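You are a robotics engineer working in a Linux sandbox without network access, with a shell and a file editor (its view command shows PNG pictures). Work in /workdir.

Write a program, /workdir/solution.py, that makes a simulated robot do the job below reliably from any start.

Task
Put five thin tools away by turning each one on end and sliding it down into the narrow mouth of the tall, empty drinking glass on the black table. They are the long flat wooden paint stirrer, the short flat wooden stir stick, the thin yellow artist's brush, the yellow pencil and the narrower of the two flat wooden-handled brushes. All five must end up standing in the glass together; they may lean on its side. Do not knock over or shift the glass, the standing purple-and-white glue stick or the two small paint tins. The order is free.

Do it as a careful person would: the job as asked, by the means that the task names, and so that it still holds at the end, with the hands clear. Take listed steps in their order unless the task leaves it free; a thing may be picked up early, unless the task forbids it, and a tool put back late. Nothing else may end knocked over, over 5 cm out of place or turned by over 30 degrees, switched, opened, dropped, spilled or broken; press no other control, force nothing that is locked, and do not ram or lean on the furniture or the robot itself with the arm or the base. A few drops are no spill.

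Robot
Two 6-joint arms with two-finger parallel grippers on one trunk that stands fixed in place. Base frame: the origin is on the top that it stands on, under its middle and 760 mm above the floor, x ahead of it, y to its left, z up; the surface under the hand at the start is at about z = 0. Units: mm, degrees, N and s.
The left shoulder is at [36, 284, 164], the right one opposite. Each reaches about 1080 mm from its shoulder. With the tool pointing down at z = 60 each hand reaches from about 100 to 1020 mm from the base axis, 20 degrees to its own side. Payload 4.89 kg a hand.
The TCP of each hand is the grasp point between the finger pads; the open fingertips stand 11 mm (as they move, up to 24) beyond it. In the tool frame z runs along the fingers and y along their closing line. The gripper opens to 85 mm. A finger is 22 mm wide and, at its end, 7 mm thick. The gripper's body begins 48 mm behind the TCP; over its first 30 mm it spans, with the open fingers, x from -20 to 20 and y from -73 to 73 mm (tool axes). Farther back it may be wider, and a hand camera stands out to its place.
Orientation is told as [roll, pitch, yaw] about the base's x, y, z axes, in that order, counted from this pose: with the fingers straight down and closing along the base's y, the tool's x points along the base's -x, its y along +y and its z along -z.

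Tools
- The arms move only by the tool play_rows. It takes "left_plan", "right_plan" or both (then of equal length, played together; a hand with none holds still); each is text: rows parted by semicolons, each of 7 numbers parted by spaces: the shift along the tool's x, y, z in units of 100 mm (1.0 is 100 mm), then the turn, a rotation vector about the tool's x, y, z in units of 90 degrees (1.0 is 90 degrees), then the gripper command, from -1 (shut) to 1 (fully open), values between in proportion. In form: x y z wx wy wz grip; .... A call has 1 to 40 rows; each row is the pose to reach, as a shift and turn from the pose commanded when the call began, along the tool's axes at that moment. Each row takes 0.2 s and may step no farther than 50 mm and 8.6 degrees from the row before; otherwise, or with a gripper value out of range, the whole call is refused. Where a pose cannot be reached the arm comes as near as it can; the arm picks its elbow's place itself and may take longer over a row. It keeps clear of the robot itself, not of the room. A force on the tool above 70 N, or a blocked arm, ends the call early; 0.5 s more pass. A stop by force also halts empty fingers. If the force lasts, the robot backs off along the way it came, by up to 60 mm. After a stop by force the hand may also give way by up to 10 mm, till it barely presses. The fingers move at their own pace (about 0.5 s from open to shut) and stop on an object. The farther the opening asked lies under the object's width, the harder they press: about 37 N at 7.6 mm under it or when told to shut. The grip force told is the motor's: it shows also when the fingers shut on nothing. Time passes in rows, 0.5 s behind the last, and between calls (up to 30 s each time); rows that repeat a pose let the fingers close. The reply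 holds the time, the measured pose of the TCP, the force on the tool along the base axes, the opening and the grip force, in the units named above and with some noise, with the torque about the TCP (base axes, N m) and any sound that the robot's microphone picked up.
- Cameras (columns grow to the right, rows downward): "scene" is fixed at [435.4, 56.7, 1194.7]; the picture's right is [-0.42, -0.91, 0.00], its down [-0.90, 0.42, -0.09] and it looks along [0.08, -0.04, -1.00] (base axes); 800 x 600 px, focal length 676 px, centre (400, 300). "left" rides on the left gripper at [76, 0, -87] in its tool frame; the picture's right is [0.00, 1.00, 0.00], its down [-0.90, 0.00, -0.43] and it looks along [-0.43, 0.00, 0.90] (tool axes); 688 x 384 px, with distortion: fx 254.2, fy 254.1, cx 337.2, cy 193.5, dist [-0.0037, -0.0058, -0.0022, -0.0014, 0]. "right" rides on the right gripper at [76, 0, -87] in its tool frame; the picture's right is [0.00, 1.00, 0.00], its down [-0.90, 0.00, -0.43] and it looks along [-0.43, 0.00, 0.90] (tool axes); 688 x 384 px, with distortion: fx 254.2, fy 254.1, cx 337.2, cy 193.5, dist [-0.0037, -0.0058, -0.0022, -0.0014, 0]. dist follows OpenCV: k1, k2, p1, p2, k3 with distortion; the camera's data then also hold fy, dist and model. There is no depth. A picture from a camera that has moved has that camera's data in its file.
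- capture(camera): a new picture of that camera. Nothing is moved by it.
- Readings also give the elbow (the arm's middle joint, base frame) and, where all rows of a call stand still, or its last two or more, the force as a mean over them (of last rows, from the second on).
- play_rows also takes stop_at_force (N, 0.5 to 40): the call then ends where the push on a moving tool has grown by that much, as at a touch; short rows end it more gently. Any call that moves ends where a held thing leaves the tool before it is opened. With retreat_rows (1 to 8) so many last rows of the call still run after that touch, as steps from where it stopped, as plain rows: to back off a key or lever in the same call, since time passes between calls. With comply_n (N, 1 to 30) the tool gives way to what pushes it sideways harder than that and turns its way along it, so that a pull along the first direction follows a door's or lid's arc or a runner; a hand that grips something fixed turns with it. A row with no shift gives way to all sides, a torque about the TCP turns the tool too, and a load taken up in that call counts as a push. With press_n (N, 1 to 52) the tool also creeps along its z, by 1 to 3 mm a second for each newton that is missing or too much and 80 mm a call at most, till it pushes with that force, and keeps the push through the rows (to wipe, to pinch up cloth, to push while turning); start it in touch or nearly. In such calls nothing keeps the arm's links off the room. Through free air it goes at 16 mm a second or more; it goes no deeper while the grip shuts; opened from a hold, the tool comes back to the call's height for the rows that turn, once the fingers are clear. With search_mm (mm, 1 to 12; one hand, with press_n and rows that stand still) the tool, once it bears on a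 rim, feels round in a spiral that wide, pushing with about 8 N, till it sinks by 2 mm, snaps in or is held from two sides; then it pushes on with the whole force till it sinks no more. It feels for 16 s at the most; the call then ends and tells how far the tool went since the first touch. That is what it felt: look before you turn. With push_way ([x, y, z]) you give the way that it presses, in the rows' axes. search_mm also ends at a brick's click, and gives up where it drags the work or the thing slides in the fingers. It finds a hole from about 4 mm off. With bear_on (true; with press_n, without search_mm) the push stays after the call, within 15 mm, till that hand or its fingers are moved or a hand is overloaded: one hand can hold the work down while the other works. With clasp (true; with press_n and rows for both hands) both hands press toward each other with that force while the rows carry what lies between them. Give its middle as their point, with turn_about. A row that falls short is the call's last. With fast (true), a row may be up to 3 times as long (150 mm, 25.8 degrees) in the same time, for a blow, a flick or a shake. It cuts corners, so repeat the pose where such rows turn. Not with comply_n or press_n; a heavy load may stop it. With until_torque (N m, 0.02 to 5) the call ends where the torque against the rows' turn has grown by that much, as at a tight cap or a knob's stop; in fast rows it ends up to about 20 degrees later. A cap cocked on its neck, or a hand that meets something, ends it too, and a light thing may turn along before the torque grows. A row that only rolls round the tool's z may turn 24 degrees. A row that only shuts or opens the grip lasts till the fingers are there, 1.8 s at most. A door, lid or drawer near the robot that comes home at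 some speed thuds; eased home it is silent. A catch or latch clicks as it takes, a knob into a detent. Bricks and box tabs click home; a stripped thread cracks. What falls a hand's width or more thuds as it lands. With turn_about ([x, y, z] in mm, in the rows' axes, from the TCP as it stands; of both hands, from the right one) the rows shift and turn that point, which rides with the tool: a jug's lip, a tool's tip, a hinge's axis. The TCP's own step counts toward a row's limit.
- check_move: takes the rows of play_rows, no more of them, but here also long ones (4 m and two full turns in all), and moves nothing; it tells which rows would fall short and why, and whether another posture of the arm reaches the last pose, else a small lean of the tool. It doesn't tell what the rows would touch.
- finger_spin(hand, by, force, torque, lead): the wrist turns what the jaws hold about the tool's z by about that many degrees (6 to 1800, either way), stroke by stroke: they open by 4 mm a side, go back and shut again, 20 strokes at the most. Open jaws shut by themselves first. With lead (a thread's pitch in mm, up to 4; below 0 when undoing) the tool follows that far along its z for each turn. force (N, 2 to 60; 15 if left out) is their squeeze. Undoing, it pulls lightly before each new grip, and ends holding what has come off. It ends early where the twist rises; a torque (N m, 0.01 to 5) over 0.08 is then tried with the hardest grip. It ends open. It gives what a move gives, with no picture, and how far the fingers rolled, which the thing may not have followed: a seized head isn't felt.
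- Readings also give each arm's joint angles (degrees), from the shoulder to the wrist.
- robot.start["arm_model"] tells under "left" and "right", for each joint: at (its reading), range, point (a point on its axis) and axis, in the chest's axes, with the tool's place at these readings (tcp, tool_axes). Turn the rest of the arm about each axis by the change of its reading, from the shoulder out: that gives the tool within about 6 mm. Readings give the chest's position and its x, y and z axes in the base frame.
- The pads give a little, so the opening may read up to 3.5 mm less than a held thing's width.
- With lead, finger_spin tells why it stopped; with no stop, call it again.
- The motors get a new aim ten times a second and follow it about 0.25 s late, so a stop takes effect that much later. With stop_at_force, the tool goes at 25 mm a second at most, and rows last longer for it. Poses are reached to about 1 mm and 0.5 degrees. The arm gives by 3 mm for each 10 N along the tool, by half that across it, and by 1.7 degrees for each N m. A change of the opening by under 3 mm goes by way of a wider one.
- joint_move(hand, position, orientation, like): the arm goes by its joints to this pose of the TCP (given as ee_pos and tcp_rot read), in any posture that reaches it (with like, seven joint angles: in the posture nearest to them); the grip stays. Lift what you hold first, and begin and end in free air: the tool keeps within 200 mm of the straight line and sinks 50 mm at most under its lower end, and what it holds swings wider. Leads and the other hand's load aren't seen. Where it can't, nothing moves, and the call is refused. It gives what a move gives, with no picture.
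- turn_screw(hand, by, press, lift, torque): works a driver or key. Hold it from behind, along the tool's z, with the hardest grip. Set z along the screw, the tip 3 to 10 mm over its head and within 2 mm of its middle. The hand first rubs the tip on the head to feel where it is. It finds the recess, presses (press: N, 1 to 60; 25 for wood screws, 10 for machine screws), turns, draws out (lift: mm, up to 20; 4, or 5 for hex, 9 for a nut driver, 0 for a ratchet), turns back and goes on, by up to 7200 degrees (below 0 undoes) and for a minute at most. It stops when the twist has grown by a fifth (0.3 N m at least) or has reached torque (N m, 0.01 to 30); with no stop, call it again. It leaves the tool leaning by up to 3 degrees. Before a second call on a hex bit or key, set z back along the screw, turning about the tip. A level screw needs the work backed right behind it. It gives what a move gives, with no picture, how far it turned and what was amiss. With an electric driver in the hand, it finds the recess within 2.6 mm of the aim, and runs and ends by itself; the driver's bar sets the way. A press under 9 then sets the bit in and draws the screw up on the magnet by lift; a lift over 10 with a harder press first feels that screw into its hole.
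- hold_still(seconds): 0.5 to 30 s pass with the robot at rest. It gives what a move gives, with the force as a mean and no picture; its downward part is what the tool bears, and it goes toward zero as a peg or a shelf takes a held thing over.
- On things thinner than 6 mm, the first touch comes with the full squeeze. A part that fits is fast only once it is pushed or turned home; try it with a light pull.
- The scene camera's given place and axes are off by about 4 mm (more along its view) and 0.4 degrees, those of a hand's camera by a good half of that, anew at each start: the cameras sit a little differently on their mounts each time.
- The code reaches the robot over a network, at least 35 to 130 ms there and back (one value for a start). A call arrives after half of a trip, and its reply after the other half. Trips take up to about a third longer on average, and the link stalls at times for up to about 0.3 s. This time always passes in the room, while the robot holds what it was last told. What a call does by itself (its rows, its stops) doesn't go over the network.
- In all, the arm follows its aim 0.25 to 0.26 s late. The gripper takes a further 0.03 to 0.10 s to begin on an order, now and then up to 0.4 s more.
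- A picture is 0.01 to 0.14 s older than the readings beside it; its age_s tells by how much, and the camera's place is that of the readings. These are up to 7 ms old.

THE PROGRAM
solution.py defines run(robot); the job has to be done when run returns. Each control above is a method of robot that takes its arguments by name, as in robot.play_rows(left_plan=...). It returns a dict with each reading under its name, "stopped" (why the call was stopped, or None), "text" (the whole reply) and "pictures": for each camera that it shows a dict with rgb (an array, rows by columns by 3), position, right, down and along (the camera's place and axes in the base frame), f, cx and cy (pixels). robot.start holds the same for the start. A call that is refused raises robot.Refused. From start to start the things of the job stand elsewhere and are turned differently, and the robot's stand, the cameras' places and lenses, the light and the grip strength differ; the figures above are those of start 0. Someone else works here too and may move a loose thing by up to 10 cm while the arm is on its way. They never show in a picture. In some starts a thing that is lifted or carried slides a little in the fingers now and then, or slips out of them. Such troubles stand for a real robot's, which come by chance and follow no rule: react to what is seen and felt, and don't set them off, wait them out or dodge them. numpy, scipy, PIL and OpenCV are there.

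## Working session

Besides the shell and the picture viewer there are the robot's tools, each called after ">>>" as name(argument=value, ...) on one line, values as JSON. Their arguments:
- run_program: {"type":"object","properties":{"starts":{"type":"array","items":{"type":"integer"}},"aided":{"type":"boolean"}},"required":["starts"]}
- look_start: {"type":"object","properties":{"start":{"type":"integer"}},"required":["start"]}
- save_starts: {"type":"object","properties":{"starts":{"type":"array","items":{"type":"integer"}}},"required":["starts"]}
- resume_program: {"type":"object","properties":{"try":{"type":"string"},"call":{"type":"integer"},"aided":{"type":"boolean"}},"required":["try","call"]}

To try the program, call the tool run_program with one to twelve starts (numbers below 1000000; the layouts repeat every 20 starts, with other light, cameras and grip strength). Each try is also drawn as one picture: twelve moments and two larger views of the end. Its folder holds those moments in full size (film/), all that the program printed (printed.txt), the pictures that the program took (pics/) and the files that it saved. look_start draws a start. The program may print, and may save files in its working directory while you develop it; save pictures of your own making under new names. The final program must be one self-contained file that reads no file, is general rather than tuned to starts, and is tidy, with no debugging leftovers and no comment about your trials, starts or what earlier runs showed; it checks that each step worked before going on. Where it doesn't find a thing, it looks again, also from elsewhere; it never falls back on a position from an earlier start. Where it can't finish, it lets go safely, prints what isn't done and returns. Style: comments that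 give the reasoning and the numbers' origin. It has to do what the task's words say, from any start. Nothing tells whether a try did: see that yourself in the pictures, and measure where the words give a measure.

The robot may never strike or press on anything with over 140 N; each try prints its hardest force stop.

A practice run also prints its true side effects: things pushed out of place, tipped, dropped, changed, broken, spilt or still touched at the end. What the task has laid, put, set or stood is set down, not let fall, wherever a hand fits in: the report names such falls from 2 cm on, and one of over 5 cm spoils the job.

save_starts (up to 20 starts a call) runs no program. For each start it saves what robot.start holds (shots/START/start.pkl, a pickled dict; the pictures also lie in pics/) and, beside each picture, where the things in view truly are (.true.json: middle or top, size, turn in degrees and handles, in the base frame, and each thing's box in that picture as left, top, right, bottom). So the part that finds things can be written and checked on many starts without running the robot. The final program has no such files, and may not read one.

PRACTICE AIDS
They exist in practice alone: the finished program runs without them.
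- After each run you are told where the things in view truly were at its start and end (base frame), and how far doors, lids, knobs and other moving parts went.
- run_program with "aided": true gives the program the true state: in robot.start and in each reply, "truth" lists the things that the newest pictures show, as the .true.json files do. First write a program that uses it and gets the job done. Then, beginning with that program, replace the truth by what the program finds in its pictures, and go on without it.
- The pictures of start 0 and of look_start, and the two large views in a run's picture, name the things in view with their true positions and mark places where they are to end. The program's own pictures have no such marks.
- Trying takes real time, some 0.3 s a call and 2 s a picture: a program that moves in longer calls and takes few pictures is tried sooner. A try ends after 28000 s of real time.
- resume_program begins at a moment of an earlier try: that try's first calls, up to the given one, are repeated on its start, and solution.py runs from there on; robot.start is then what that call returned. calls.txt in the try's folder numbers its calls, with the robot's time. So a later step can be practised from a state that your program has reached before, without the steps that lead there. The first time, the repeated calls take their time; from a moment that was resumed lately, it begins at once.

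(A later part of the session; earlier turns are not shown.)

```bash
cd /workdir; ls; wc -l src/*.py dev/*.py; cat build.py; cat src/a_geom.py src/b_view.py
```

```text
build.py
cache
dev
lg.sh
pics
runs
shots
solution.py
src
start0
tab.py
   61 src/a_geom.py
  160 src/b_view.py
  366 src/c_find.py
  173 src/d_arm.py
  302 src/e_plan.py
  346 src/f_job.py
   34 dev/base0.py
   81 dev/base1.py
   14 dev/cam.py
   58 dev/foot.py
   33 dev/ld.py
   14 dev/mont.py
   13 dev/pk.py
 1655 total
import glob,sys,re
s=''.join(open(f).read() for f in sorted(glob.glob('/workdir/src/[a-f]_*.py')))
if len(sys.argv)>1 and sys.argv[1]=='final':
    s=''.join(l for l in s.splitlines(True) if not l.rstrip().endswith('#D'))
else:
    s+=open('/workdir/dev/foot.py').read()
    for extra in sys.argv[1:]: s+=open(extra).read()
compile(s,'solution.py','exec')
open('/workdir/solution.py','w').write(s); print(len(s.splitlines()),'lines')
from itertools import product

import cv2
import numpy as np
from scipy import ndimage
from scipy.optimize import least_squares
from scipy.spatial.distance import cdist
from scipy.spatial.transform import Rotation

# ---------------------------------------------------------------- geometry
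# Lengths are in mm, in the base frame unless a comment says "tool frame". A pose of a hand is
# (position, 3x3 matrix whose columns are the tool's axes).

UP = np.array([0.0, 0.0, 1.0])
HAND_DOWN = np.diag([-1.0, 1.0, -1.0])      # the tool's axes at roll = pitch = yaw = 0


def unit(v):
    v = np.asarray(v, float)
    return v / np.maximum(np.linalg.norm(v, axis=-1, keepdims=True), 1e-9)


def turn(vector):
    """The rotation matrix of a rotation vector (radians)."""
    return cv2.Rodrigues(np.asarray(vector, float))[0]


def turn_between(a, b):
    """The rotation vector, in the axes a, that takes the axes a to the axes b."""
    return Rotation.from_matrix(a.T @ b).as_rotvec()


def heading(degrees):
    return np.array([np.cos(np.radians(degrees)), np.sin(np.radians(degrees)), 0.0 * degrees])


def bearing(v):
    return np.degrees(np.arctan2(v[1], v[0]))


def hand_axes(yaw, lift=0.0):
    """Fingers down, then raised by `lift` degrees toward the heading `yaw`; the camera trails."""
    return turn(UP * np.radians(yaw)) @ turn([0, -np.radians(lift), 0]) @ HAND_DOWN


def ramp(x, zero, one):
    """A soft threshold: 0 at `zero`, 1 at `one`."""
    return np.clip((x - zero) / (one - zero), 0, 1)


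def ball_gap(a, b):
    """The least gap between two sets of balls, each as rows of x, y, z and radius."""
    return float(np.min(cdist(a[:, :3], b[:, :3]) - a[:, 3:] - b[:, 3], initial=999))


def fingertip(opening):
    """How far the fingertips stand beyond the TCP: 11 mm when open, 24 mm when shut, as they
    swing on parallel links 57 mm long."""
    return min(24.0, np.sqrt(57.1 ** 2 - (opening / 2 - 4.9) ** 2) - 32.0)


# ---------------------------------------------------------------- pictures

class Mount:
    """Where a hand camera sits, in the tool frame: as given, plus what calibrate() finds."""

    PLACE = np.array([75.7, 0.0, -87.0])
    AXES = np.column_stack([[0, 1, 0], unit([-0.902, 0, -0.431]), unit([-0.431, 0, 0.902])])

    def __init__(self):
        self.adjust(np.zeros(6))

    def adjust(self, error):
        """error: a shift, and a turn in mm at 200 mm, so that both weigh alike in a fit."""
        self.error = np.array(error)
        self.place = self.PLACE + error[:3]
        self.axes = self.AXES @ turn(error[3:] / 200)


class View:
    """A hand camera's picture without its distortion, with the hand's pose when it was taken."""

    def __init__(self, picture, hand_pose, opening, mount):
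        self.hand_pose, self.mount = hand_pose, mount
        # The given centre counts from the picture's corner, OpenCV from the first pixel's middle.
        self.lens = np.array([[picture["f"], 0, picture["cx"] - 0.5],
                              [0, picture.get("fy", picture["f"]), picture["cy"] - 0.5], [0, 0, 1]])
        height, width = picture["rgb"].shape[:2]
        maps = cv2.initUndistortRectifyMap(self.lens, np.asarray(picture.get("dist", np.zeros(5)), float),
                                           None, self.lens, (width, height), cv2.CV_32FC1)
        self.rgb = cv2.remap(np.asarray(picture["rgb"], np.uint8)[..., :3], *maps, cv2.INTER_CUBIC,
                             borderMode=cv2.BORDER_REPLICATE).astype(np.float32)
        # The root of the brightness shows the black table's things as well as the white cloth's.
        self.grey = np.sqrt(self.rgb.mean(2) / 255)
        self.seen = self._unhidden(opening)
        self.kept = {}

    @property
    def eye(self):
        return self.hand_pose[0] + self.hand_pose[1] @ self.mount.place

    @property
    def axes(self):
        return self.hand_pose[1] @ self.mount.axes

    def project(self, points):
        """Pixels and depths of points."""
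        rays = (points - self.eye) @ (self.axes @ self.lens.T)
        depth = np.maximum(rays[..., 2], 1.0)
        return rays[..., :2] / depth[..., None], depth

    def _unhidden(self, opening):
        """1 where the room shows, 0 on the hand's own fingers, links and palm."""
        seen = np.zeros(self.grey.shape, np.uint8)
        seen[2:-2, 2:-2] = 1
        half, tip = opening / 2, fingertip(opening)
        # Each part is the hull of (half width in x, y, z) in the tool frame, 2 mm too large.
        parts = ([(12, half - 1, tip + 2), (12, half + 9, tip + 2), (12, half + 17, tip - 10),
                  (12, half - 1, tip - 40), (14, half + 22, tip - 40)],
                 [(20, half + 1, tip - 36), (13, half + 28, tip - 36), (20, half / 2 + 2, -45), (16, 76, -50)],
                 [(14, 0, -52), (14, 40, -52), (14, 0, -58), (14, 40, -58)])
        for part in parts:
            for side in (-1, 1):
                corners = np.array([(s * x, side * y, z) for x, y, z in part for s in (-1, 1)])
                pixels = self.project(self.hand_pose[0] + corners @ self.hand_pose[1].T)[0]
                cv2.fillConvexPoly(seen, cv2.convexHull(np.round(pixels).astype(np.int32)), 0)
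        return seen.astype(np.float32)

    def sample(self, image, pixels):
        """Values of an image at pixels of any shape (..., 2); 0 outside of it."""
        flat = pixels.reshape(-1, 2).astype(np.float32)
        padded = np.zeros((-(-len(flat) // 1024) * 1024, 2), np.float32)
        padded[:len(flat)] = np.clip(flat, -9, 9999)
        values = cv2.remap(image, padded.reshape(-1, 1024, 2), None, cv2.INTER_LINEAR)
        return values.reshape(len(padded), -1)[:len(flat)].reshape(pixels.shape[:-1] + image.shape[2:])

    def colours(self, blur):
        """Per pixel: grey, warmth (yellow against blue), redness (red against green), how far
        it is burnt out, and whether it is seen."""
        if blur not in self.kept:
            rgb = cv2.GaussianBlur(self.rgb, (0, 0), blur)
            total = rgb.sum(2) + 30      # 30 keeps the grain of dark pixels from counting as colour
            tint = np.dstack([rgb @ np.float32([1, 1, -2]), rgb @ np.float32([1, -1, 0])]) / total[..., None]
            # The camera's colour cast is what the black table and the fingers show.
            dark = (total > 70) & (total < 230) & (np.abs(tint[..., 0]) < 0.13)
            if dark.any():
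                tint -= np.median(tint[dark], axis=0)
            self.kept[blur] = np.dstack([np.sqrt(rgb.mean(2) / 255), tint, ramp(rgb[..., 1], 235, 250),
                                         self.seen]).astype(np.float32)
        return self.kept[blur]

    def features(self):
        """SIFT features: their rays in the camera's axes, and their descriptors."""
        if "sift" not in self.kept:
            sift = cv2.SIFT_create(contrastThreshold=0.015, enable_precise_upscale=True)
            points, descriptors = sift.detectAndCompute((self.grey * 255).astype(np.uint8),
                                                        self.seen.astype(np.uint8))
            sharp = [i for i, p in enumerate(points) if p.size < 8]
            pixels = np.array([points[i].pt + (1,) for i in sharp]).reshape(-1, 3)
            self.kept["sift"] = pixels @ np.linalg.inv(self.lens).T, descriptors[sharp] if sharp else None
        return self.kept["sift"]


def calibrate(views, mounts):
    """Finds how the hand cameras sit on their mounts (off by about 2 mm and 0.2 degrees): the
    rays to a feature that two pictures share have to meet. Tells the number of such features."""
    pairs = []
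    for i, a in enumerate(views):
        for b in views[:i]:
            (rays_a, of_a), (rays_b, of_b) = a.features(), b.features()
            if min(len(rays_a), len(rays_b)) < 2 or np.linalg.norm(a.eye - b.eye) < 30:
                continue
            good = [m for m, n in cv2.BFMatcher().knnMatch(of_a, of_b, k=2) if m.distance < 0.8 * n.distance]
            if good:
                pairs.append((a, b, rays_a[[m.queryIdx for m in good]], rays_b[[m.trainIdx for m in good]]))
    if not pairs:
        return 0

    def misses(errors):
        """Sampson's distances, in pixels."""
        for mount, error in zip(mounts, errors.reshape(-1, 6)):
            mount.adjust(error)
        out = []
        for a, b, rays_a, rays_b in pairs:
            base, in_a, in_b = unit(a.eye - b.eye), rays_a @ a.axes.T, rays_b @ b.axes.T
            line_a, line_b = np.cross(base, in_a), np.cross(base, in_b)
            slope = np.hypot(np.linalg.norm(line_a @ b.axes[:, :2], axis=1),
                             np.linalg.norm(line_b @ a.axes[:, :2], axis=1))
            out.append(a.lens[0, 0] * np.sum(line_a * in_b, 1) / slope)
        return np.concatenate(out)

    errors = np.concatenate([mount.error for mount in mounts])
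    for gate in (5.0, 1.5):     # the mounts' errors explain up to 5 px; true matches end within 1.5
        near = np.abs(misses(errors)) < gate
        errors = least_squares(lambda e: np.r_[misses(e)[near], 0.1 * e], errors,
                               loss="cauchy", f_scale=0.4).x
    return int(np.sum(np.abs(misses(errors)) < 1.0))


class Grid:
    """Cells over the part of the table that the arms reach, indexed [x, y]."""

    def __init__(self, cell, low=(130, -480), high=(1180, 600)):
        self.cell, self.low = cell, np.array(low, float)
        self.shape = tuple(int(n) for n in (np.array(high) - self.low) // cell)
        self.xy = self.low + cell * np.moveaxis(np.indices(self.shape), 0, -1)

    def warp(self, view, image, z):
        """An image laid onto the level plane at the height z."""
        plane = np.column_stack([[0, self.cell, 0], [self.cell, 0, 0], np.r_[self.low, z] - view.eye])
        return cv2.warpPerspective(image, view.lens @ view.axes.T @ plane, self.shape[::-1],
                                   flags=cv2.INTER_LINEAR | cv2.WARP_INVERSE_MAP)

    def weight(self, view, z):
        """How much a view counts for each cell: not where it is hidden, and less beyond 450 mm,
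        where a pixel covers 2 mm and more."""
        away = np.sum((self.xy - view.eye[:2]) ** 2, -1) + (z - view.eye[2]) ** 2
        ahead = (self.xy - view.eye[:2]) @ view.axes[:2, 2] + (z - view.eye[2]) * view.axes[2, 2] > 50
        return (self.warp(view, view.seen, z) * np.minimum(1, 450 ** 2 / away) ** 1.5 * ahead).astype(np.float32)
```

```bash
cd /workdir; cat src/c_find.py
```

```text
# ---------------------------------------------------------------- finding things

def maximise(score, spread, rng, rounds=12, tries=160):
    """The cross-entropy method, starting at zero. score(steps, progress) rates many steps at once."""
    best, cover = np.zeros(len(spread)), np.diag(np.square(spread, dtype=float))
    for i in range(rounds):
        steps = rng.multivariate_normal(best, cover, tries, method="eigh")
        steps[0] = best
        elite = steps[np.argsort(-score(steps, i / (rounds - 1)))[:tries // 8]]
        cover = 0.3 * cover + 0.7 * (elite - best).T @ (elite - best) / len(elite)
        best = elite.mean(0)
    return best


# Upright round things: the radius and height of the rim that shows them, and the least score that
# counts as finding one (about two thirds of what they give; nothing else gives as much).
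ROUND = {"stand": (170, 68, 0.25), "cup": (37, 45, 0.36), "tin": (36, 72, 0.3),
         "glue": (12, 97, 0.33), "glass": (30, 150, 0.2)}


def rim_peaks(views, kind):
    """Places where the edges in all views together lie on a level ring of a round thing's size,
    best first, as (score, xy)."""
    radius, height, least = ROUND[kind]
    grid = Grid(2)
    edges, weights = 0, 1
    for view in views:
        grey = cv2.GaussianBlur(grid.warp(view, view.grey, height), (0, 0), 0.6)
        slope = (cv2.Sobel(grey, cv2.CV_32F, 0, 1) + 1j * cv2.Sobel(grey, cv2.CV_32F, 1, 0)) / 8
        weight = grid.weight(view, height)
        # Squared, a slope keeps its line but not its sign; 0.012 a cell is the table's own mottling.
        edges = edges + weight * slope ** 2 / (np.abs(slope) ** 2 + 0.012 ** 2)
        weights = weights + weight
    edges = (edges / weights).astype(np.complex64)
    reach = int(radius / grid.cell) + 4
    x, y = np.mgrid[-reach:reach + 1, -reach:reach + 1] * grid.cell
    ring = np.exp(-0.5 * ((np.hypot(x, y) - radius) / 2) ** 2)
    ring = ring / ring.sum() * np.exp(2j * np.arctan2(y, x))
    score = cv2.filter2D(edges.real, -1, ring.real) + cv2.filter2D(edges.imag, -1, ring.imag)
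    peaks = np.argwhere((score == ndimage.maximum_filter(score, 25)) & (score > least))
    return sorted(((float(score[x, y]), grid.xy[x, y]) for x, y in peaks), key=lambda p: -p[0])


def find_round_things(views):
    """{kind: [xy, ...]}. Two things cannot share a place, so the plainer kinds are taken first:
    a cup's rim also makes a ring of the glass's size higher up."""
    found = {kind: [] for kind in ROUND}
    for kind in ROUND:
        for _, xy in rim_peaks(views, kind):
            if all(np.linalg.norm(xy - other) > ROUND[kind][0] + ROUND[k][0] - 6
                   for k in ROUND for other in found[k]):
                found[kind].append(xy)
    return found


def rim_scores(views, centres):
    """For each view and each centre: the share of the glass's rim along which an edge runs."""
    angles = np.radians(np.arange(0, 360, 4))
    outward = np.column_stack([np.cos(angles), np.sin(angles), 0 * angles])
    along = np.cross(UP, outward)
    rim = np.c_[centres, np.full(len(centres), GLASS_HEIGHT)][:, None]
    scores = []
    for view in views:
        image, total = view.colours(0.6), 0
        # The wall is 2.5 mm thick: both its edges count, less what a slanting edge would give.
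        for radius in (GLASS_MOUTH, GLASS_MOUTH + 2.5):
            points = rim + radius * outward
            pixels = view.project(points)[0]
            tangent = unit(view.project(points + along)[0] - pixels)
            steps = np.stack([tangent[..., ::-1] * [1, -1], tangent]) * 0.8
            ahead, behind = view.sample(image, pixels + steps), view.sample(image, pixels - steps)
            across, slanting = np.abs(ahead[..., 0] - behind[..., 0])
            seen = (ahead[..., 4] * behind[..., 4]).min(0)
            total = total + (seen * (across - slanting) / (across + slanting + 0.03)).mean(-1) / 2
        scores.append(total)
    return np.array(scores)


def fit_glass(views, xy, rng, spread=3.0):
    """The middle of the glass's mouth, and its score in each view."""
    xy = xy + maximise(lambda steps, _: rim_scores(views, xy + steps).sum(0), [spread] * 2, rng, 7, 96)
    return xy, rim_scores(views, xy[None])[:, 0]


# Colours as (warmth, its tolerance, redness, its tolerance, least grey), read off close pictures.
WOOD, PALE_WOOD = (0.16, 0.08, 0.035, 0.035, 0.5), (0.08, 0.06, 0.03, 0.03, 0.45)
YELLOW, ORANGE = (0.50, 0.25, 0.055, 0.04, 0.35), (0.50, 0.25, 0.13, 0.05, 0.35)
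STEEL, BRASS = (-0.04, 0.07, 0.0, 0.03, 0.2), (0.11, 0.09, 0.04, 0.04, 0.35)
BRISTLE, RUBBER = (0.19, 0.09, 0.045, 0.035, 0.35), (0.10, 0.10, 0.13, 0.07, 0.35)
BLEACHED = (0.045, 0.05, 0.01, 0.025, 0.5)


def colour_match(colours, expected):
    """How well pixels of View.colours() fit a colour, 0 to 1. A burnt-out pixel may be any."""
    warmth, warmth_off, redness, redness_off, grey = np.moveaxis(np.asarray(expected, np.float32), -1, 0)
    off = ((colours[..., 1] - warmth) / warmth_off) ** 2 + ((colours[..., 2] - redness) / redness_off) ** 2
    return np.maximum(ramp(colours[..., 0], grey - 0.15, grey) / (1 + off ** 2 / 2), 0.5 * colours[..., 3])


class Tool:
    """A tool's shape. Stations count in mm from its foot, the end that goes into the glass first.
    outline: (station, half width); bands: (last station, colour); solid: the stations that may be
    gripped; thickness: None if round. `upended` is the same tool counted from its other end."""

    def __init__(self, name, outline, bands, solid, thickness=None, reversible=False, upended=None):
        self.name, self.solid, self.flat = name, solid, thickness is not None
        self.outline, self.bands = np.array(outline, float), bands
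        self.length = length = self.outline[-1, 0]
        self.thickness = thickness or 2 * self.outline[:, 1].max()
        self.may_stand = reversible or upended is None
        self.upended = upended or Tool(
            name, [(length - s, w) for s, w in outline[::-1]],
            [(length - s, colour) for s, (_, colour) in zip([0] + [end for end, _ in bands], bands)][::-1],
            (length - solid[1], length - solid[0]), thickness, reversible, self)
        # Where its edges are looked for: at both sides of 26 stations, and across each band's end.
        stations = np.linspace(3, length - 3, 26)
        ends = [(0, bands[0][1], -1)] + [(end, colour, 1) for end, colour in bands] \
            + [(end, after[1], -1) for (end, _), after in zip(bands, bands[1:])]
        edges = [(s, side, 0, self.colour(s), 0.75 / 52) for s in stations for side in (-1, 1)] \
            + [(s, side, way, colour, 0.25 / 3 / len(ends)) for s, colour, way in ends for side in (-0.3, 0, 0.3)]
        self.stations, self.sides, self.ways, self.colours, self.weights = map(np.array, zip(*edges))

    def half_width(self, station):
        return np.interp(station, *self.outline.T)

    def colour(self, station):
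        return next(colour for end, colour in self.bands if station <= end)

    def balls(self, lie):
        """Its body as rows of x, y, z and radius: along the axis and, if flat, along both edges."""
        stations = np.linspace(2, self.length - 2, int(self.length / 3))
        half = self.half_width(stations)
        radius = np.minimum(half, self.thickness / 2)
        return np.vstack([np.c_[lie.at(stations) + side * (half - radius)[:, None] * lie.across, radius]
                          for side in ((-1, -0.4, 0.4, 1) if self.flat else (0,))])


def lolly_outline(length, half):
    end = [(half * (1 - np.cos(a)), half * np.sin(a)) for a in np.radians([15, 40, 65, 90])]
    return [(0, end[0][1])] + end + [(length - s, w) for s, w in end[::-1]] + [(length, end[0][1])]


def chip_brush(name, half, wood):
    return Tool(name, [(0, 3), (2, 4.5), (6, 7.7), (15, 9.2), (35, 10.2), (55, 9.7), (75, 8.2), (90, 7.6),
                       (100, 8.2), (110, 0.65 * half), (120, half - 1), (128, half), (194, half)],
                [(128, wood), (159, STEEL), (194, BRISTLE)], (10, 159), thickness=5.5)


# Sizes as measured in close pictures. Brushes stand on their handles, which spares the bristles.
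STICK = Tool("stir stick", lolly_outline(150, 9), [(150, WOOD)], (6, 144), thickness=2, reversible=True)
PADDLE = Tool("paint stirrer", lolly_outline(250, 13), [(250, WOOD)], (10, 240), thickness=4, reversible=True)
PENCIL = Tool("pencil", [(0, 3.7), (24, 3.9), (160, 3.9), (172, 0.8)],
              [(10, RUBBER), (23.5, STEEL), (160, YELLOW), (172, WOOD)], (6, 160), reversible=True)
ARTIST_BRUSH = Tool("artist's brush", [(0, 1.4), (40, 3.0), (85, 4), (120, 4), (134, 3.6), (145, 3.3), (180, 4.4)],
                    [(134, ORANGE), (168, BRASS), (180, BRASS)], (50, 168))
NARROW_BRUSH, WIDE_BRUSH = chip_brush("narrow brush", 15.5, PALE_WOOD), chip_brush("wide brush", 24, BLEACHED)

# The glass: 150 mm tall, its floor 14 mm thick, the inner radius 28.5 mm at the mouth and 24 mm
# at the floor.
GLASS_HEIGHT, GLASS_FLOOR, GLASS_MOUTH, GLASS_WELL = 150.0, 14.0, 28.5, 24.0


class Lie:
    """How a tool lies (or many guesses at once): its foot, its axis from the foot up, and the way
    its width runs, which is level unless given."""

    def __init__(self, foot, axis, across=None):
        self.foot, self.axis = np.asarray(foot, float), unit(axis)
        across = np.cross(UP + [1e-6, 0, 0], self.axis) if across is None else across
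        self.across = unit(across - self.axis * np.sum(across * self.axis, -1, keepdims=True))
        self.normal = np.cross(self.axis, self.across)

    def at(self, stations):
        stations = np.asarray(stations, float)
        if self.foot.ndim == 1:
            return self.foot + stations[..., None] * self.axis
        return self.foot[:, None] + stations[..., None] * self.axis[:, None]

    def pick(self, i):
        return Lie(self.foot[i], self.axis[i], self.across[i])

    def upended(self, length):
        return Lie(self.at(length), -self.axis, -self.across)

    def stepped(self, steps, length):
        """Moved by steps of (along; foot across, foot normal; head across, head normal; roll in
        degrees)."""
        along, foot_a, foot_n, head_a, head_n, roll = np.moveaxis(steps[..., None], -2, 0)
        foot = self.foot + along * self.axis + foot_a * self.across + foot_n * self.normal
        axis = length * self.axis + (head_a - foot_a) * self.across + (head_n - foot_n) * self.normal
        return Lie(foot, axis, np.cos(np.radians(roll)) * self.across + np.sin(np.radians(roll)) * self.normal)

    def out_of(self, pose):
        """From the tool frame of a hand at this pose to the base frame."""
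        return Lie(pose[0] + pose[1] @ self.foot, pose[1] @ self.axis, pose[1] @ self.across)

    def into(self, pose):
        return self.out_of((-pose[1].T @ pose[0], pose[1].T))


def edge_scores(view, tool, lies, blur):
    """For many lies: how plainly the tool's edges show, with its colour on their inner side, and
    the share of them that is in sight."""
    points = lies.at(tool.stations)
    pixels, depth = view.project(points)
    sideways = unit(np.cross(lies.axis[:, None], points - view.eye))
    half = tool.half_width(tool.stations) + 0 * depth
    if tool.flat:
        half = half * np.abs(np.sum(sideways * lies.across[:, None], -1)) \
            + tool.thickness / 2 * np.abs(np.sum(sideways * lies.normal[:, None], -1))
    to_side = view.project(points + sideways * half[..., None])[0] - pixels
    lengthways = unit(view.project(points + lies.axis[:, None])[0] - pixels)
    gap, width = 0.4 + blur, np.linalg.norm(to_side, axis=-1, keepdims=True)
    side, way = tool.sides[:, None], tool.ways[:, None]
    edge = pixels + side * to_side
    outward = np.where(way == 0, side * unit(to_side), way * lengthways)
    image = view.colours(blur)
    inner = view.sample(image, edge - outward * np.where(way == 0, np.minimum(gap, width), gap))
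    outer = view.sample(image, edge + outward * gap)
    # The colour is judged deeper inside, where the background does not bleed in.
    core = view.sample(image, edge - outward * np.where(way == 0, np.minimum(2.5 * gap, width), 2.5 * gap))
    contrast = np.linalg.norm((inner - outer)[..., :3] * [0.7, 1, 1], axis=-1)
    seen = inner[..., 4] * outer[..., 4] * (depth > 30)
    plain = colour_match(core, tool.colours) * contrast / (contrast + 0.08)
    return (plain * seen) @ tool.weights, seen @ tool.weights


def lie_scores(views, tool, lies, blur=0.6):
    """The mean score over the views; what no view shows earns little."""
    total, seen = np.sum([edge_scores(view, tool, lies, blur) for view in views], axis=0)
    return total / np.maximum(seen, 0.6 * len(views))


def lie_score(views, tool, lie):
    return float(lie_scores(views, tool, lie.stepped(np.zeros((1, 6)), tool.length))[0]) if views else 0.0


def fit_lie(views, tool, lie, spread, rng, rounds=12):
    """The lie near this one that fits the views best, and its score."""
    def score(steps, progress):
        blur = 2.0 if progress < 0.2 else 1.2 if progress < 0.5 else 0.6
        return lie_scores(views, tool, lie.stepped(steps, tool.length), blur)

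    best = lie.stepped(maximise(score, spread, rng, rounds), tool.length)
    return best, lie_score(views, tool, best)


def best_views(views, tool, lie, count=5):
    """The views that show most of a lie in most pixels."""
    def worth(view):
        pixels, depth = view.project(lie.at(np.linspace(0, tool.length, 9)))
        return np.mean(view.sample(view.seen, pixels)) ** 2 / np.linalg.norm(lie.at(tool.length / 2) - view.eye)

    return [view for view in sorted(views, key=worth, reverse=True)[:count] if worth(view) > 0.3 / 900]


class Votes:
    """Where in the room the views agree on a narrow streak of a tool's colour."""

    LEVELS = np.arange(2, 166, 5)

    def __init__(self, views):
        self.grid = Grid(3)
        streaks = []
        for view in views:
            colours = view.colours(0.6)
            warm = colours[..., 1] * ramp(colours[..., 0], 0.3, 0.45)
            # Warmer than the surroundings, and no wider than 31 px: 30 mm seen from 250 mm.
            narrow = cv2.morphologyEx(warm, cv2.MORPH_TOPHAT, np.ones((31, 31), np.uint8))
            streaks.append(np.dstack([ramp(narrow, 0.03, 0.08) * ramp(warm, 0.4, 0.3),
                                      colour_match(colours, YELLOW) * ramp(narrow, 0.1, 0.25),
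                                      colour_match(colours, ORANGE) * ramp(narrow, 0.1, 0.25)]).astype(np.float32))
        layers = []
        for z in self.LEVELS:
            weights = [self.grid.weight(view, z)[..., None] for view in views]
            layers.append(sum(w * self.grid.warp(view, s, z) for view, s, w in zip(views, streaks, weights))
                          / (sum(weights) + 0.7))
        self.votes = np.stack(layers, axis=2)
        self.low, self.cell = np.r_[self.grid.low, self.LEVELS[0]], np.array([3, 3, 5])

    def guesses(self, tool, rng, count=14):
        """Lies along lines through two well-voted cells, the best of them and all different."""
        colours = [colour for _, colour in tool.bands]
        votes = self.votes[..., 1 if YELLOW in colours else 2 if ORANGE in colours else 0]
        # Of each column of cells only the best height counts.
        tops = votes.max(2)
        cells = np.argwhere(tops > 0.3 * tops.max())
        points = self.low + self.cell * np.c_[cells, votes.argmax(2)[tuple(cells.T)]]
        if len(points) < 2:
            return []
        odds = tops[tuple(cells.T)].astype(float) ** 2
        a, b = points[rng.choice(len(points), (2, 600000), p=odds / odds.sum())]
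        apart = np.linalg.norm(a - b, axis=1) / tool.length
        a, b = [p[(apart > 0.25) & (apart < 0.9)][:100000] for p in (a, b)]
        lies = Lie(a - unit(b - a) * rng.uniform(0, 0.4 * tool.length, (len(a), 1)), b - a)

        def mean_votes(points):
            index = np.clip(np.round((points - self.low) / self.cell).astype(int), 0, np.array(votes.shape) - 1)
            return votes[tuple(np.moveaxis(index, -1, 0))].mean(1)

        stations = [s for s in np.linspace(4, tool.length - 4, 16)
                    if tool.colour(s) in (WOOD, PALE_WOOD, YELLOW, ORANGE, BRISTLE)]
        blank = [s for s in np.linspace(4, tool.length - 4, 16) if tool.colour(s) == STEEL]
        score = mean_votes(lies.at(stations)) - 0.3 * mean_votes(lies.at([-10, tool.length + 10] + blank))
        ends, chosen = lies.at([0, tool.length]), []
        while len(chosen) < count and len(score) and score.max() > 0.05:
            i = int(np.argmax(score))
            chosen.append(lies.pick(i))
            score[np.linalg.norm(ends - ends[i], axis=2).max(1) < 22] = 0
        return chosen


def search_tool(views, votes, tool, rng):
    """The lies of a tool that the views allow, best first, as (score, lie)."""
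    found = []
    for lie in votes.guesses(tool, rng):
        near = best_views(views, tool, lie)
        if len(near) >= 2:
            lie, score = fit_lie(near, tool, lie, [7, 3, 4, 3, 4, 0], rng, rounds=7)
            found.append((score, lie, near))
    found = [fit_lie(near, tool, lie, [3, 1.5, 2, 1.5, 2, 0], rng, rounds=8) + (near,)
             for _, lie, near in sorted(found, key=lambda f: -f[0])[:4]]
    return sorted(((score, lie) for lie, score, near in found if not is_wide_brush(near, tool, lie, score, rng)),
                  key=lambda f: -f[0])


def is_wide_brush(views, tool, lie, score, rng):
    """The two flat brushes differ in little but the width of the head."""
    return tool is NARROW_BRUSH and fit_lie(views, WIDE_BRUSH, lie, [2, 1, 1, 2, 1, 10], rng, rounds=9)[1] > score


def wide_brush_beside(views, narrow, rng):
    """The wide brush's lie, or None. It matters only where it leaves the fingers little room, so it
    is looked for at both sides of the narrow one, with gaps of 10 to 30 mm."""
    guesses = [narrow.stepped(np.array([0, side * (20 + gap), 0, side * (40 + gap), 0, 0]), WIDE_BRUSH.length)
               for side in (-1, 1) for gap in (10, 30)]
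    near = best_views(views, NARROW_BRUSH, narrow)
    lie, score = max((fit_lie(near, WIDE_BRUSH, guess, [6, 5, 3, 5, 5, 12], rng, rounds=14) for guess in guesses),
                     key=lambda fit: fit[1] * (ball_gap(WIDE_BRUSH.balls(fit[0]), NARROW_BRUSH.balls(narrow)) > -3))
    LOG('wide', round(score, 2), DESC(WIDE_BRUSH, lie), lie.across)  #D
    return lie if score > 0.25 else None


def rested(tool, lie):
    """Its shaded underside makes a tool seem up to 6 mm too high: that near the table, it lies on it."""
    ends = lie.at([0, tool.length])
    if ends[:, 2].max() > tool.thickness / 2 + 7:
        return lie
    ends[:, 2] = tool.thickness / 2
    return Lie(ends[0], ends[1] - ends[0])


def clutter_map(views):
    """A grid, and for each cell how far from plain table or cloth it looks (0 to 1): edges and
    colour count, and so does being unseen."""
    grid = Grid(3)
    clutter, weights = 0.3, 0.3
    for view in views:
        colours = view.colours(1.2)
        slope = np.hypot(*[cv2.Sobel(colours[..., 0], cv2.CV_32F, x, 1 - x) for x in (0, 1)]) / 8
        marked = np.maximum(ramp(slope, 0.008, 0.02), ramp(np.hypot(colours[..., 1], colours[..., 2]), 0.06, 0.12))
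        weight = grid.weight(view, 0)
        clutter, weights = clutter + weight * grid.warp(view, marked.astype(np.float32), 0), weights + weight
    return grid, ndimage.gaussian_filter(clutter / weights, 3)
```

```bash
cd /workdir; cat src/d_arm.py; cat dev/foot.py; cat dev/ld.py dev/pk.py lg.sh
```

```text
# ---------------------------------------------------------------- the arms

def angle_about(axis, a, b):
    """The turn about an axis that takes the direction a to b (radians)."""
    return np.arctan2(axis @ np.cross(a, b), a @ b - (a @ axis) * (b @ axis))


def shifted(pose, shift):
    return pose[0] + shift, pose[1]


def blend(a, b, share):
    return a[0] + share * (b[0] - a[0]), a[1] @ turn(share * turn_between(a[1], b[1]))


class Chain:
    """One arm's six joints, from the start's arm model. The shoulder, the elbow and the first
    wrist joint turn about parallel axes, which gives the joints of a pose in closed form."""

    USED = [0, 1, 3, 4, 5, 6]       # the model lists seven joints; the third is fixed

    def __init__(self, start, side):
        model = start["arm_model"][side]
        chest = np.array(start["chest axes"], float)
        self.home = np.radians(model["at"])[self.USED]
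        self.limits = np.radians(model["range"])[self.USED] + np.radians([6, -6])
        self.points = np.array(model["point"])[self.USED] @ chest + start["chest position"]
        self.axes = unit(np.array(model["axis"])[self.USED] @ chest)
        self.home_pose = read_pose(start, side)
        self.hand_length = (self.home_pose[0] - self.points[4]) @ self.home_pose[1][:, 2]

    def forward(self, joints):
        """The hand's pose, and the arm's corners from the elbow to the wrist's middle."""
        axes, shift, points = np.eye(3), np.zeros(3), []
        for point, axis, angle in zip(self.points, self.axes, joints - self.home):
            points.append(axes @ point + shift)
            axes = axes @ turn(axis * angle)
            shift = points[-1] - axes @ point
        pose = axes @ self.home_pose[0] + shift, axes @ self.home_pose[1]
        return pose, np.array(points[2:5] + [pose[0] - self.hand_length * pose[1][:, 2]])

    def inverse(self, pose):
        """The joints for a pose in the start's posture, or None where it is out of reach or the
        wrist comes within 20 degrees of folding flat, where small moves take large turns."""
        base, shoulder, elbow, wrist = self.points[:4]
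        swivel, hinge, _, _, tilt, roll = self.axes
        home, middle = [p - self.hand_length * axes[:, 2] - base for p, axes in (self.home_pose, pose)]
        offset = home @ hinge / np.linalg.norm(middle[:2])
        if abs(offset) > 0.9:
            return None
        aside = np.sign(angle_about(swivel, hinge, home)) * np.arccos(offset)
        swivelled = angle_about(swivel, turn(swivel * aside) @ hinge, middle)
        middle, axes = turn(-swivel * swivelled) @ middle, turn(-swivel * swivelled) @ pose[1]
        x_home, _, z_home = self.home_pose[1].T
        pitched = angle_about(hinge, np.cross(hinge, z_home), np.cross(hinge, axes[:, 2]))
        reach = middle + turn(hinge * pitched) @ (wrist - base - home) + base - shoulder
        upper, fore, reach = [v - hinge * (v @ hinge) for v in (elbow - shoulder, wrist - elbow, reach)]
        bend = (reach @ reach - upper @ upper - fore @ fore) / (2 * np.linalg.norm(upper) * np.linalg.norm(fore))
        if abs(bend) > 0.97 or abs(axes[:, 2] @ hinge) > np.cos(np.radians(20)):
            return None
        bent_home = angle_about(hinge, upper, fore)
        bent = np.sign(bent_home) * np.arccos(bend) - bent_home
        raised = angle_about(hinge, upper + turn(hinge * bent) @ fore, reach)
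        axes = turn(-hinge * pitched) @ axes
        tilted = angle_about(tilt, z_home, axes[:, 2])
        rolled = angle_about(roll, x_home, turn(-tilt * tilted) @ axes[:, 0])
        signs = np.r_[1, np.sign(self.axes[1:4] @ hinge), 1, 1]
        joints = self.home + signs * [swivelled, raised, bent, pitched - raised - bent, tilted, rolled]
        centres = self.limits.mean(1)
        joints = centres + (joints - centres + np.pi) % (2 * np.pi) - np.pi
        return joints if np.all((joints > self.limits[:, 0]) & (joints < self.limits[:, 1])) else None


def read_pose(reply, side):
    return (np.array(reply[side + "_ee_pos"], float),
            Rotation.from_euler("xyz", reply[side + "_tcp_rot"], degrees=True).as_matrix() @ HAND_DOWN)


class Setback(Exception):
    """A step did not work; the tool in question gets another try."""


class Arm:
    """Moves one arm and keeps its latest readings. While it holds a tool, `held` is that tool
    and its lie in the tool frame."""

    def __init__(self, robot, side):
        self.robot, self.side = robot, side
        self.chain, self.mount = Chain(robot.start, side), Mount()
        self.asked, self.held = 85.0, None
        self._note(robot.start)

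    def _note(self, reply):
        self.pose = read_pose(reply, self.side)
        self.joints = np.radians(reply[self.side + "_joint angles"])[Chain.USED]
        self.opening = float(reply[self.side + "_opening"])
        self.force = np.array(reply[self.side + "_ft_force"], float)

    def play(self, poses, **options):
        """Goes through poses, a row each. Tells whether it was stopped."""
        for first in range(0, len(poses), 40):
            place, axes = self.pose
            rows = [np.r_[(p - place) @ axes / 100, turn_between(axes, r) * 2 / np.pi, self.asked / 42.5 - 1]
                    for p, r in poses[first:first + 40]]
            plan = "; ".join(" ".join(f"{value:.5f}" for value in row) for row in rows)
            reply = self.robot.play_rows(**{self.side + "_plan": plan}, **options)
            self._note(reply)
            if reply["stopped"]:
                return True
        return False

    def follow(self, paths):
        """Goes along paths, each a function from 0..1 to a pose, easing into and out of each.
        Rows stay within 42 mm and 7 degrees, a little under what play_rows allows."""
        poses = []
        for path in paths:
            probes = [path(share) for share in np.linspace(0, 1, 21)]
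            pace = max(max(np.linalg.norm(a[0] - b[0]) / 42, np.linalg.norm(turn_between(a[1], b[1])) / np.radians(7))
                       for a, b in zip(probes, probes[1:]))
            shares = np.linspace(0, 1, int(1.5 * 20 * pace) + 2)[1:]      # easing peaks at 1.5 times the mean
            poses += [path(s * s * (3 - 2 * s)) for s in shares]
        if self.play(poses + poses[-1:]):
            raise Setback(f"the {self.side} arm was stopped on its way")

    def line(self, *poses):
        """Straight lines through poses."""
        self.follow([lambda s, a=a, b=b: blend(a, b, s) for a, b in zip((self.pose,) + poses, poses)])

    def swing(self, corners, goal):
        """To a pose through sets of joint angles, all joints turning evenly between them."""
        corners = [self.joints] + corners
        poses = [self.pose] + [self.chain.forward(joints)[0] for joints in corners[1:-1]] + [goal]

        def leg(i):
            # The model is off by up to 1 mm; blending that out makes each leg end where it should.
            model = [self.chain.forward(joints)[0] for joints in corners[i:i + 2]]
            misses = [(p[0] - m[0], m[1].T @ p[1]) for p, m in zip(poses[i:], model)]

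            def path(share):
                place, axes = self.chain.forward(corners[i] + share * (corners[i + 1] - corners[i]))[0]
                shift, twist = blend(*misses, share)
                return place + shift, axes @ twist
            return path

        self.follow([leg(i) for i in range(len(corners) - 1)])

    def settle(self, pose):
        """A long move ends up to 3 mm off; short ones after it bring that down to half a mm."""
        for _ in range(4):
            if np.linalg.norm(pose[0] - self.pose[0]) < 0.5 \
                    and np.linalg.norm(turn_between(self.pose[1], pose[1])) < np.radians(0.3):
                break
            self.line(pose)

    def feel(self, pose, force, step):
        """Toward a pose in rows of `step` mm, until a touch of `force` N. Tells whether it touched."""
        count = int(np.linalg.norm(pose[0] - self.pose[0]) / step) + 1
        return self.play([blend(self.pose, pose, (i + 1) / count) for i in range(count)], stop_at_force=force)

    def grip(self, opening):
        self.asked = float(np.clip(opening, 0, 85))
        self.play([self.pose] * 3)

    def look(self):
        picture = self.robot.capture(camera=self.side)["pictures"][self.side]
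        return View(picture, self.pose, self.opening, self.mount)

    def eye_pose(self, eye, yaw, lift):
        """The hand's pose that puts its camera at `eye`."""
        axes = hand_axes(yaw, lift)
        return np.asarray(eye, float) - axes @ self.mount.place, axes




# ======== development wrapper
import pickle, time, sys, traceback
np.set_printoptions(suppress=True, precision=2, linewidth=250)
_S = {'t': 0, 'truth': {}, 'n': 0, 'f': None, 'state': None, 'job': None}
_TN = {'stir stick': 'wooden stir stick', 'paint stirrer': 'wooden paint paddle', 'pencil': 'pencil', "artist's brush": 'yellow artist brush', 'narrow brush': 'narrow chip brush'}
def LOG(*a):
    if _S['f'] is None: _S['f'] = open('log.txt', 'w')
    print('%6.1f' % _S['t'], *a, file=_S['f'], flush=True)
def DESC(tool, lie):
    t = _S['truth'].get(_TN.get(tool.name))
    s = f'mid {lie.at(tool.length/2).round(1)} yaw {bearing(lie.axis):.1f} tilt {np.degrees(np.arcsin(lie.axis[2])):.1f}'
    return s + (f"  || true {t['centre']} {t['yaw']} {t['tilt']}" if t else '')
class _Robot:
    def __init__(s, r):
        s.r = r; s.Refused = r.Refused; s.start = r.start; _S['state'] = r.start; s.note(r.start)
    def note(s, rep):
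        for t in rep.get('truth', []) or []:
            if 'size' not in t or 'cap' in t['name']: continue
            if 'tin' in t['name']: t = dict(t, name='tin' + str(int(t['centre'][0] > 650)))
            o = _S['truth'].get(t['name'])
            if o is None or np.abs(np.array(o['centre']) - t['centre']).max() > 1.5:
                LOG('      TRUE', t['name'], t['centre'], t['yaw'], t['tilt'], t['foot_top_z'])
                _S['truth'][t['name']] = t
    def play_rows(s, **k):
        try: rep = s.r.play_rows(**k)
        except s.Refused as e:
            LOG('REFUSED', e); raise
        _S['t'] = rep['t']; _S['state'] = rep
        h = 'left' if 'left_plan' in k else 'right'
        fr = sys._getframe(1); names = []
        while fr and fr.f_code.co_name not in ('do', 'run', '_run'): names.append(fr.f_code.co_name); fr = fr.f_back
        _S['n'] += 1
        snd = [l for l in rep['text'].split('\n') if 'sound' in l or 'heard' in l]
        LOG('   .', _S['n'], h[0], '<'.join(n for n in names if n not in ('play', 'follow', 'put_away')), k[h + '_plan'].count(';') + 1, rep[h + '_ee_pos'], rep[h + '_tcp_rot'], rep[h + '_opening'], rep[h + '_ft_force'], (rep['stopped'] or '')[:110], *snd)
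        s.note(rep); return rep
    def capture(s, camera):
        rep = s.r.capture(camera=camera); _S['n'] += 1
        fr = sys._getframe(2)
        while fr.f_code.co_name in ('look_at', '<listcomp>', 'watch'): fr = fr.f_back
        j = _S['job']
        pk = lambda d: {n: (t in SLOTS or t is WIDE_BRUSH, l.foot, l.axis, l.across) for n, (t, l) in d.items()}
        know = dict(glass=j.room.glass, inside=pk(j.room.inside), lying=pk(j.room.lying), held=pk({j.hand.held[0].name: j.hand.held}) if j.hand.held else {}, mounts=[j.hand.mount.error, j.watcher.mount.error])
        st = {k: v for k, v in _S['state'].items() if k not in ('pictures', 'truth')}
        pickle.dump(dict(rep, state=st, know=know), open(f"{_S['n']:03d}_{fr.f_code.co_name}.pkl", 'wb'))
        s.note(rep); return rep
_init = Job.__init__
def _new_init(self, robot):
    _init(self, robot); _S['job'] = self
Job.__init__ = _new_init
_run = run
def run(robot):
    t0 = time.time()
    try: _run(_Robot(robot))
    except Exception:
        LOG(traceback.format_exc()); print(traceback.format_exc()[-600:])
    LOG('real', time.time() - t0, 'cpu', time.process_time())
import glob,pickle,sys,time
for f in sorted(glob.glob('/workdir/src/[a-f]_*.py')): exec(compile(open(f).read(),f,'exec'))
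np.set_printoptions(suppress=True,precision=2,linewidth=200)
def rpy2R(a): return Rotation.from_euler('xyz',a,degrees=True).as_matrix()@HAND_DOWN
def load(run,cal=True):
    M={'left':Mount(),'right':Mount()}; V=[]
    for f in sorted(glob.glob(run+'/[0-9]*.pkl'),key=lambda f:int(f.split('/')[-1].split('_')[0])):
        r=pickle.load(open(f,'rb')); h,c=list(r['pictures'].items())[0]
        if h=='scene': continue
        s=r['state']; v=View(c,(np.array(s[h+'_ee_pos']),rpy2R(s[h+'_tcp_rot'])),s[h+'_opening'],M[h])
        v.tag=f.split('/')[-1][:-4]; v.hand=h; v.truth={t['name']:t for t in r.get('truth',[])}; V.append(v)
    import os
    if cal:
        if os.path.exists('/workdir/cache/'+run.split('/')[-1]+'.npy'):
            for m,e in zip(M.values(),np.load('/workdir/cache/'+run.split('/')[-1]+'.npy')): m.adjust(e)
        else:
            t=time.time(); n=calibrate([v for v in V if 'survey' in v.tag][:16],list(M.values())); print('cal',n,[m.error for m in M.values()],time.time()-t)
            try: np.save('/workdir/cache/'+run.split('/')[-1]+'.npy',[m.error for m in M.values()])
            except OSError: pass
    return V
def save(name,ims,cols):
    ims=[np.clip(i if i.ndim==3 else np.dstack([i]*3),0,255).astype(np.uint8) for i in ims]
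    h=max(i.shape[0] for i in ims); w=max(i.shape[1] for i in ims)
    M=np.zeros((h*((len(ims)+cols-1)//cols),w*cols,3),np.uint8)
    for k,i in enumerate(ims): M[k//cols*h:k//cols*h+i.shape[0],k%cols*w:k%cols*w+i.shape[1]]=i
    cv2.imwrite('/workdir/pics/'+name,M[...,::-1])
LOG=print
DESC=lambda t,l: describe(t,l)
TN={STICK:'wooden stir stick',PADDLE:'wooden paint paddle',PENCIL:'pencil',ARTIST_BRUSH:'yellow artist brush',NARROW_BRUSH:'narrow chip brush'}
def describe(tool,lie): return f'mid {lie.at(tool.length/2).round(1)} yaw {bearing(lie.axis):.1f} tilt {np.degrees(np.arcsin(lie.axis[2])):.1f}'
def draw(v,tool,lie,im,sc=1,col=(0,255,0)):
    for s,sd in zip(tool.stations,tool.sides):
        q=(v.project(lie.at(s)+lie.across*sd*tool.half_width(s))[0]+.5)*sc-.5; cv2.circle(im,(int(q[0]),int(q[1])),1,col,-1)
import sys,pickle,glob,cv2,numpy as np
# pk.py out cols scale run n[:crop] ...
out,cols,sc,run=sys.argv[1],int(sys.argv[2]),float(sys.argv[3]),sys.argv[4]
ims=[]
for a in sys.argv[5:]:
    n,*c=a.split(':'); f=glob.glob(f'{run}/{int(n):02d}_*.pkl')[0]
    im=list(pickle.load(open(f,'rb'))['pictures'].values())[0]['rgb']
    if c: x0,y0,x1,y1=map(int,c[0].split(',')); im=im[y0:y1,x0:x1]
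    im=cv2.resize(im,None,fx=sc,fy=sc,interpolation=cv2.INTER_CUBIC); cv2.putText(im,f.split('/')[-1],(3,12),0,.45,(0,255,0)); ims.append(im)
h=max(i.shape[0] for i in ims); w=max(i.shape[1] for i in ims)
M=np.zeros((h*((len(ims)+cols-1)//cols),w*cols,3),np.uint8)
for k,i in enumerate(ims): M[k//cols*h:k//cols*h+i.shape[0],k%cols*w:k%cols*w+i.shape[1]]=i
cv2.imwrite(out,M[...,::-1])
#!/bin/bash
# lg.sh run : short log
awk '!($1+0<70 && /TRUE/)' /workdir/runs/$1/log.txt | grep -v "   \. \|enamel\|^ \[\|calibrated\|round {" | sed 's/np.float64//g; s/\(\.[0-9][0-9]\)[0-9]*/\1/g' | cut -c1-200
```

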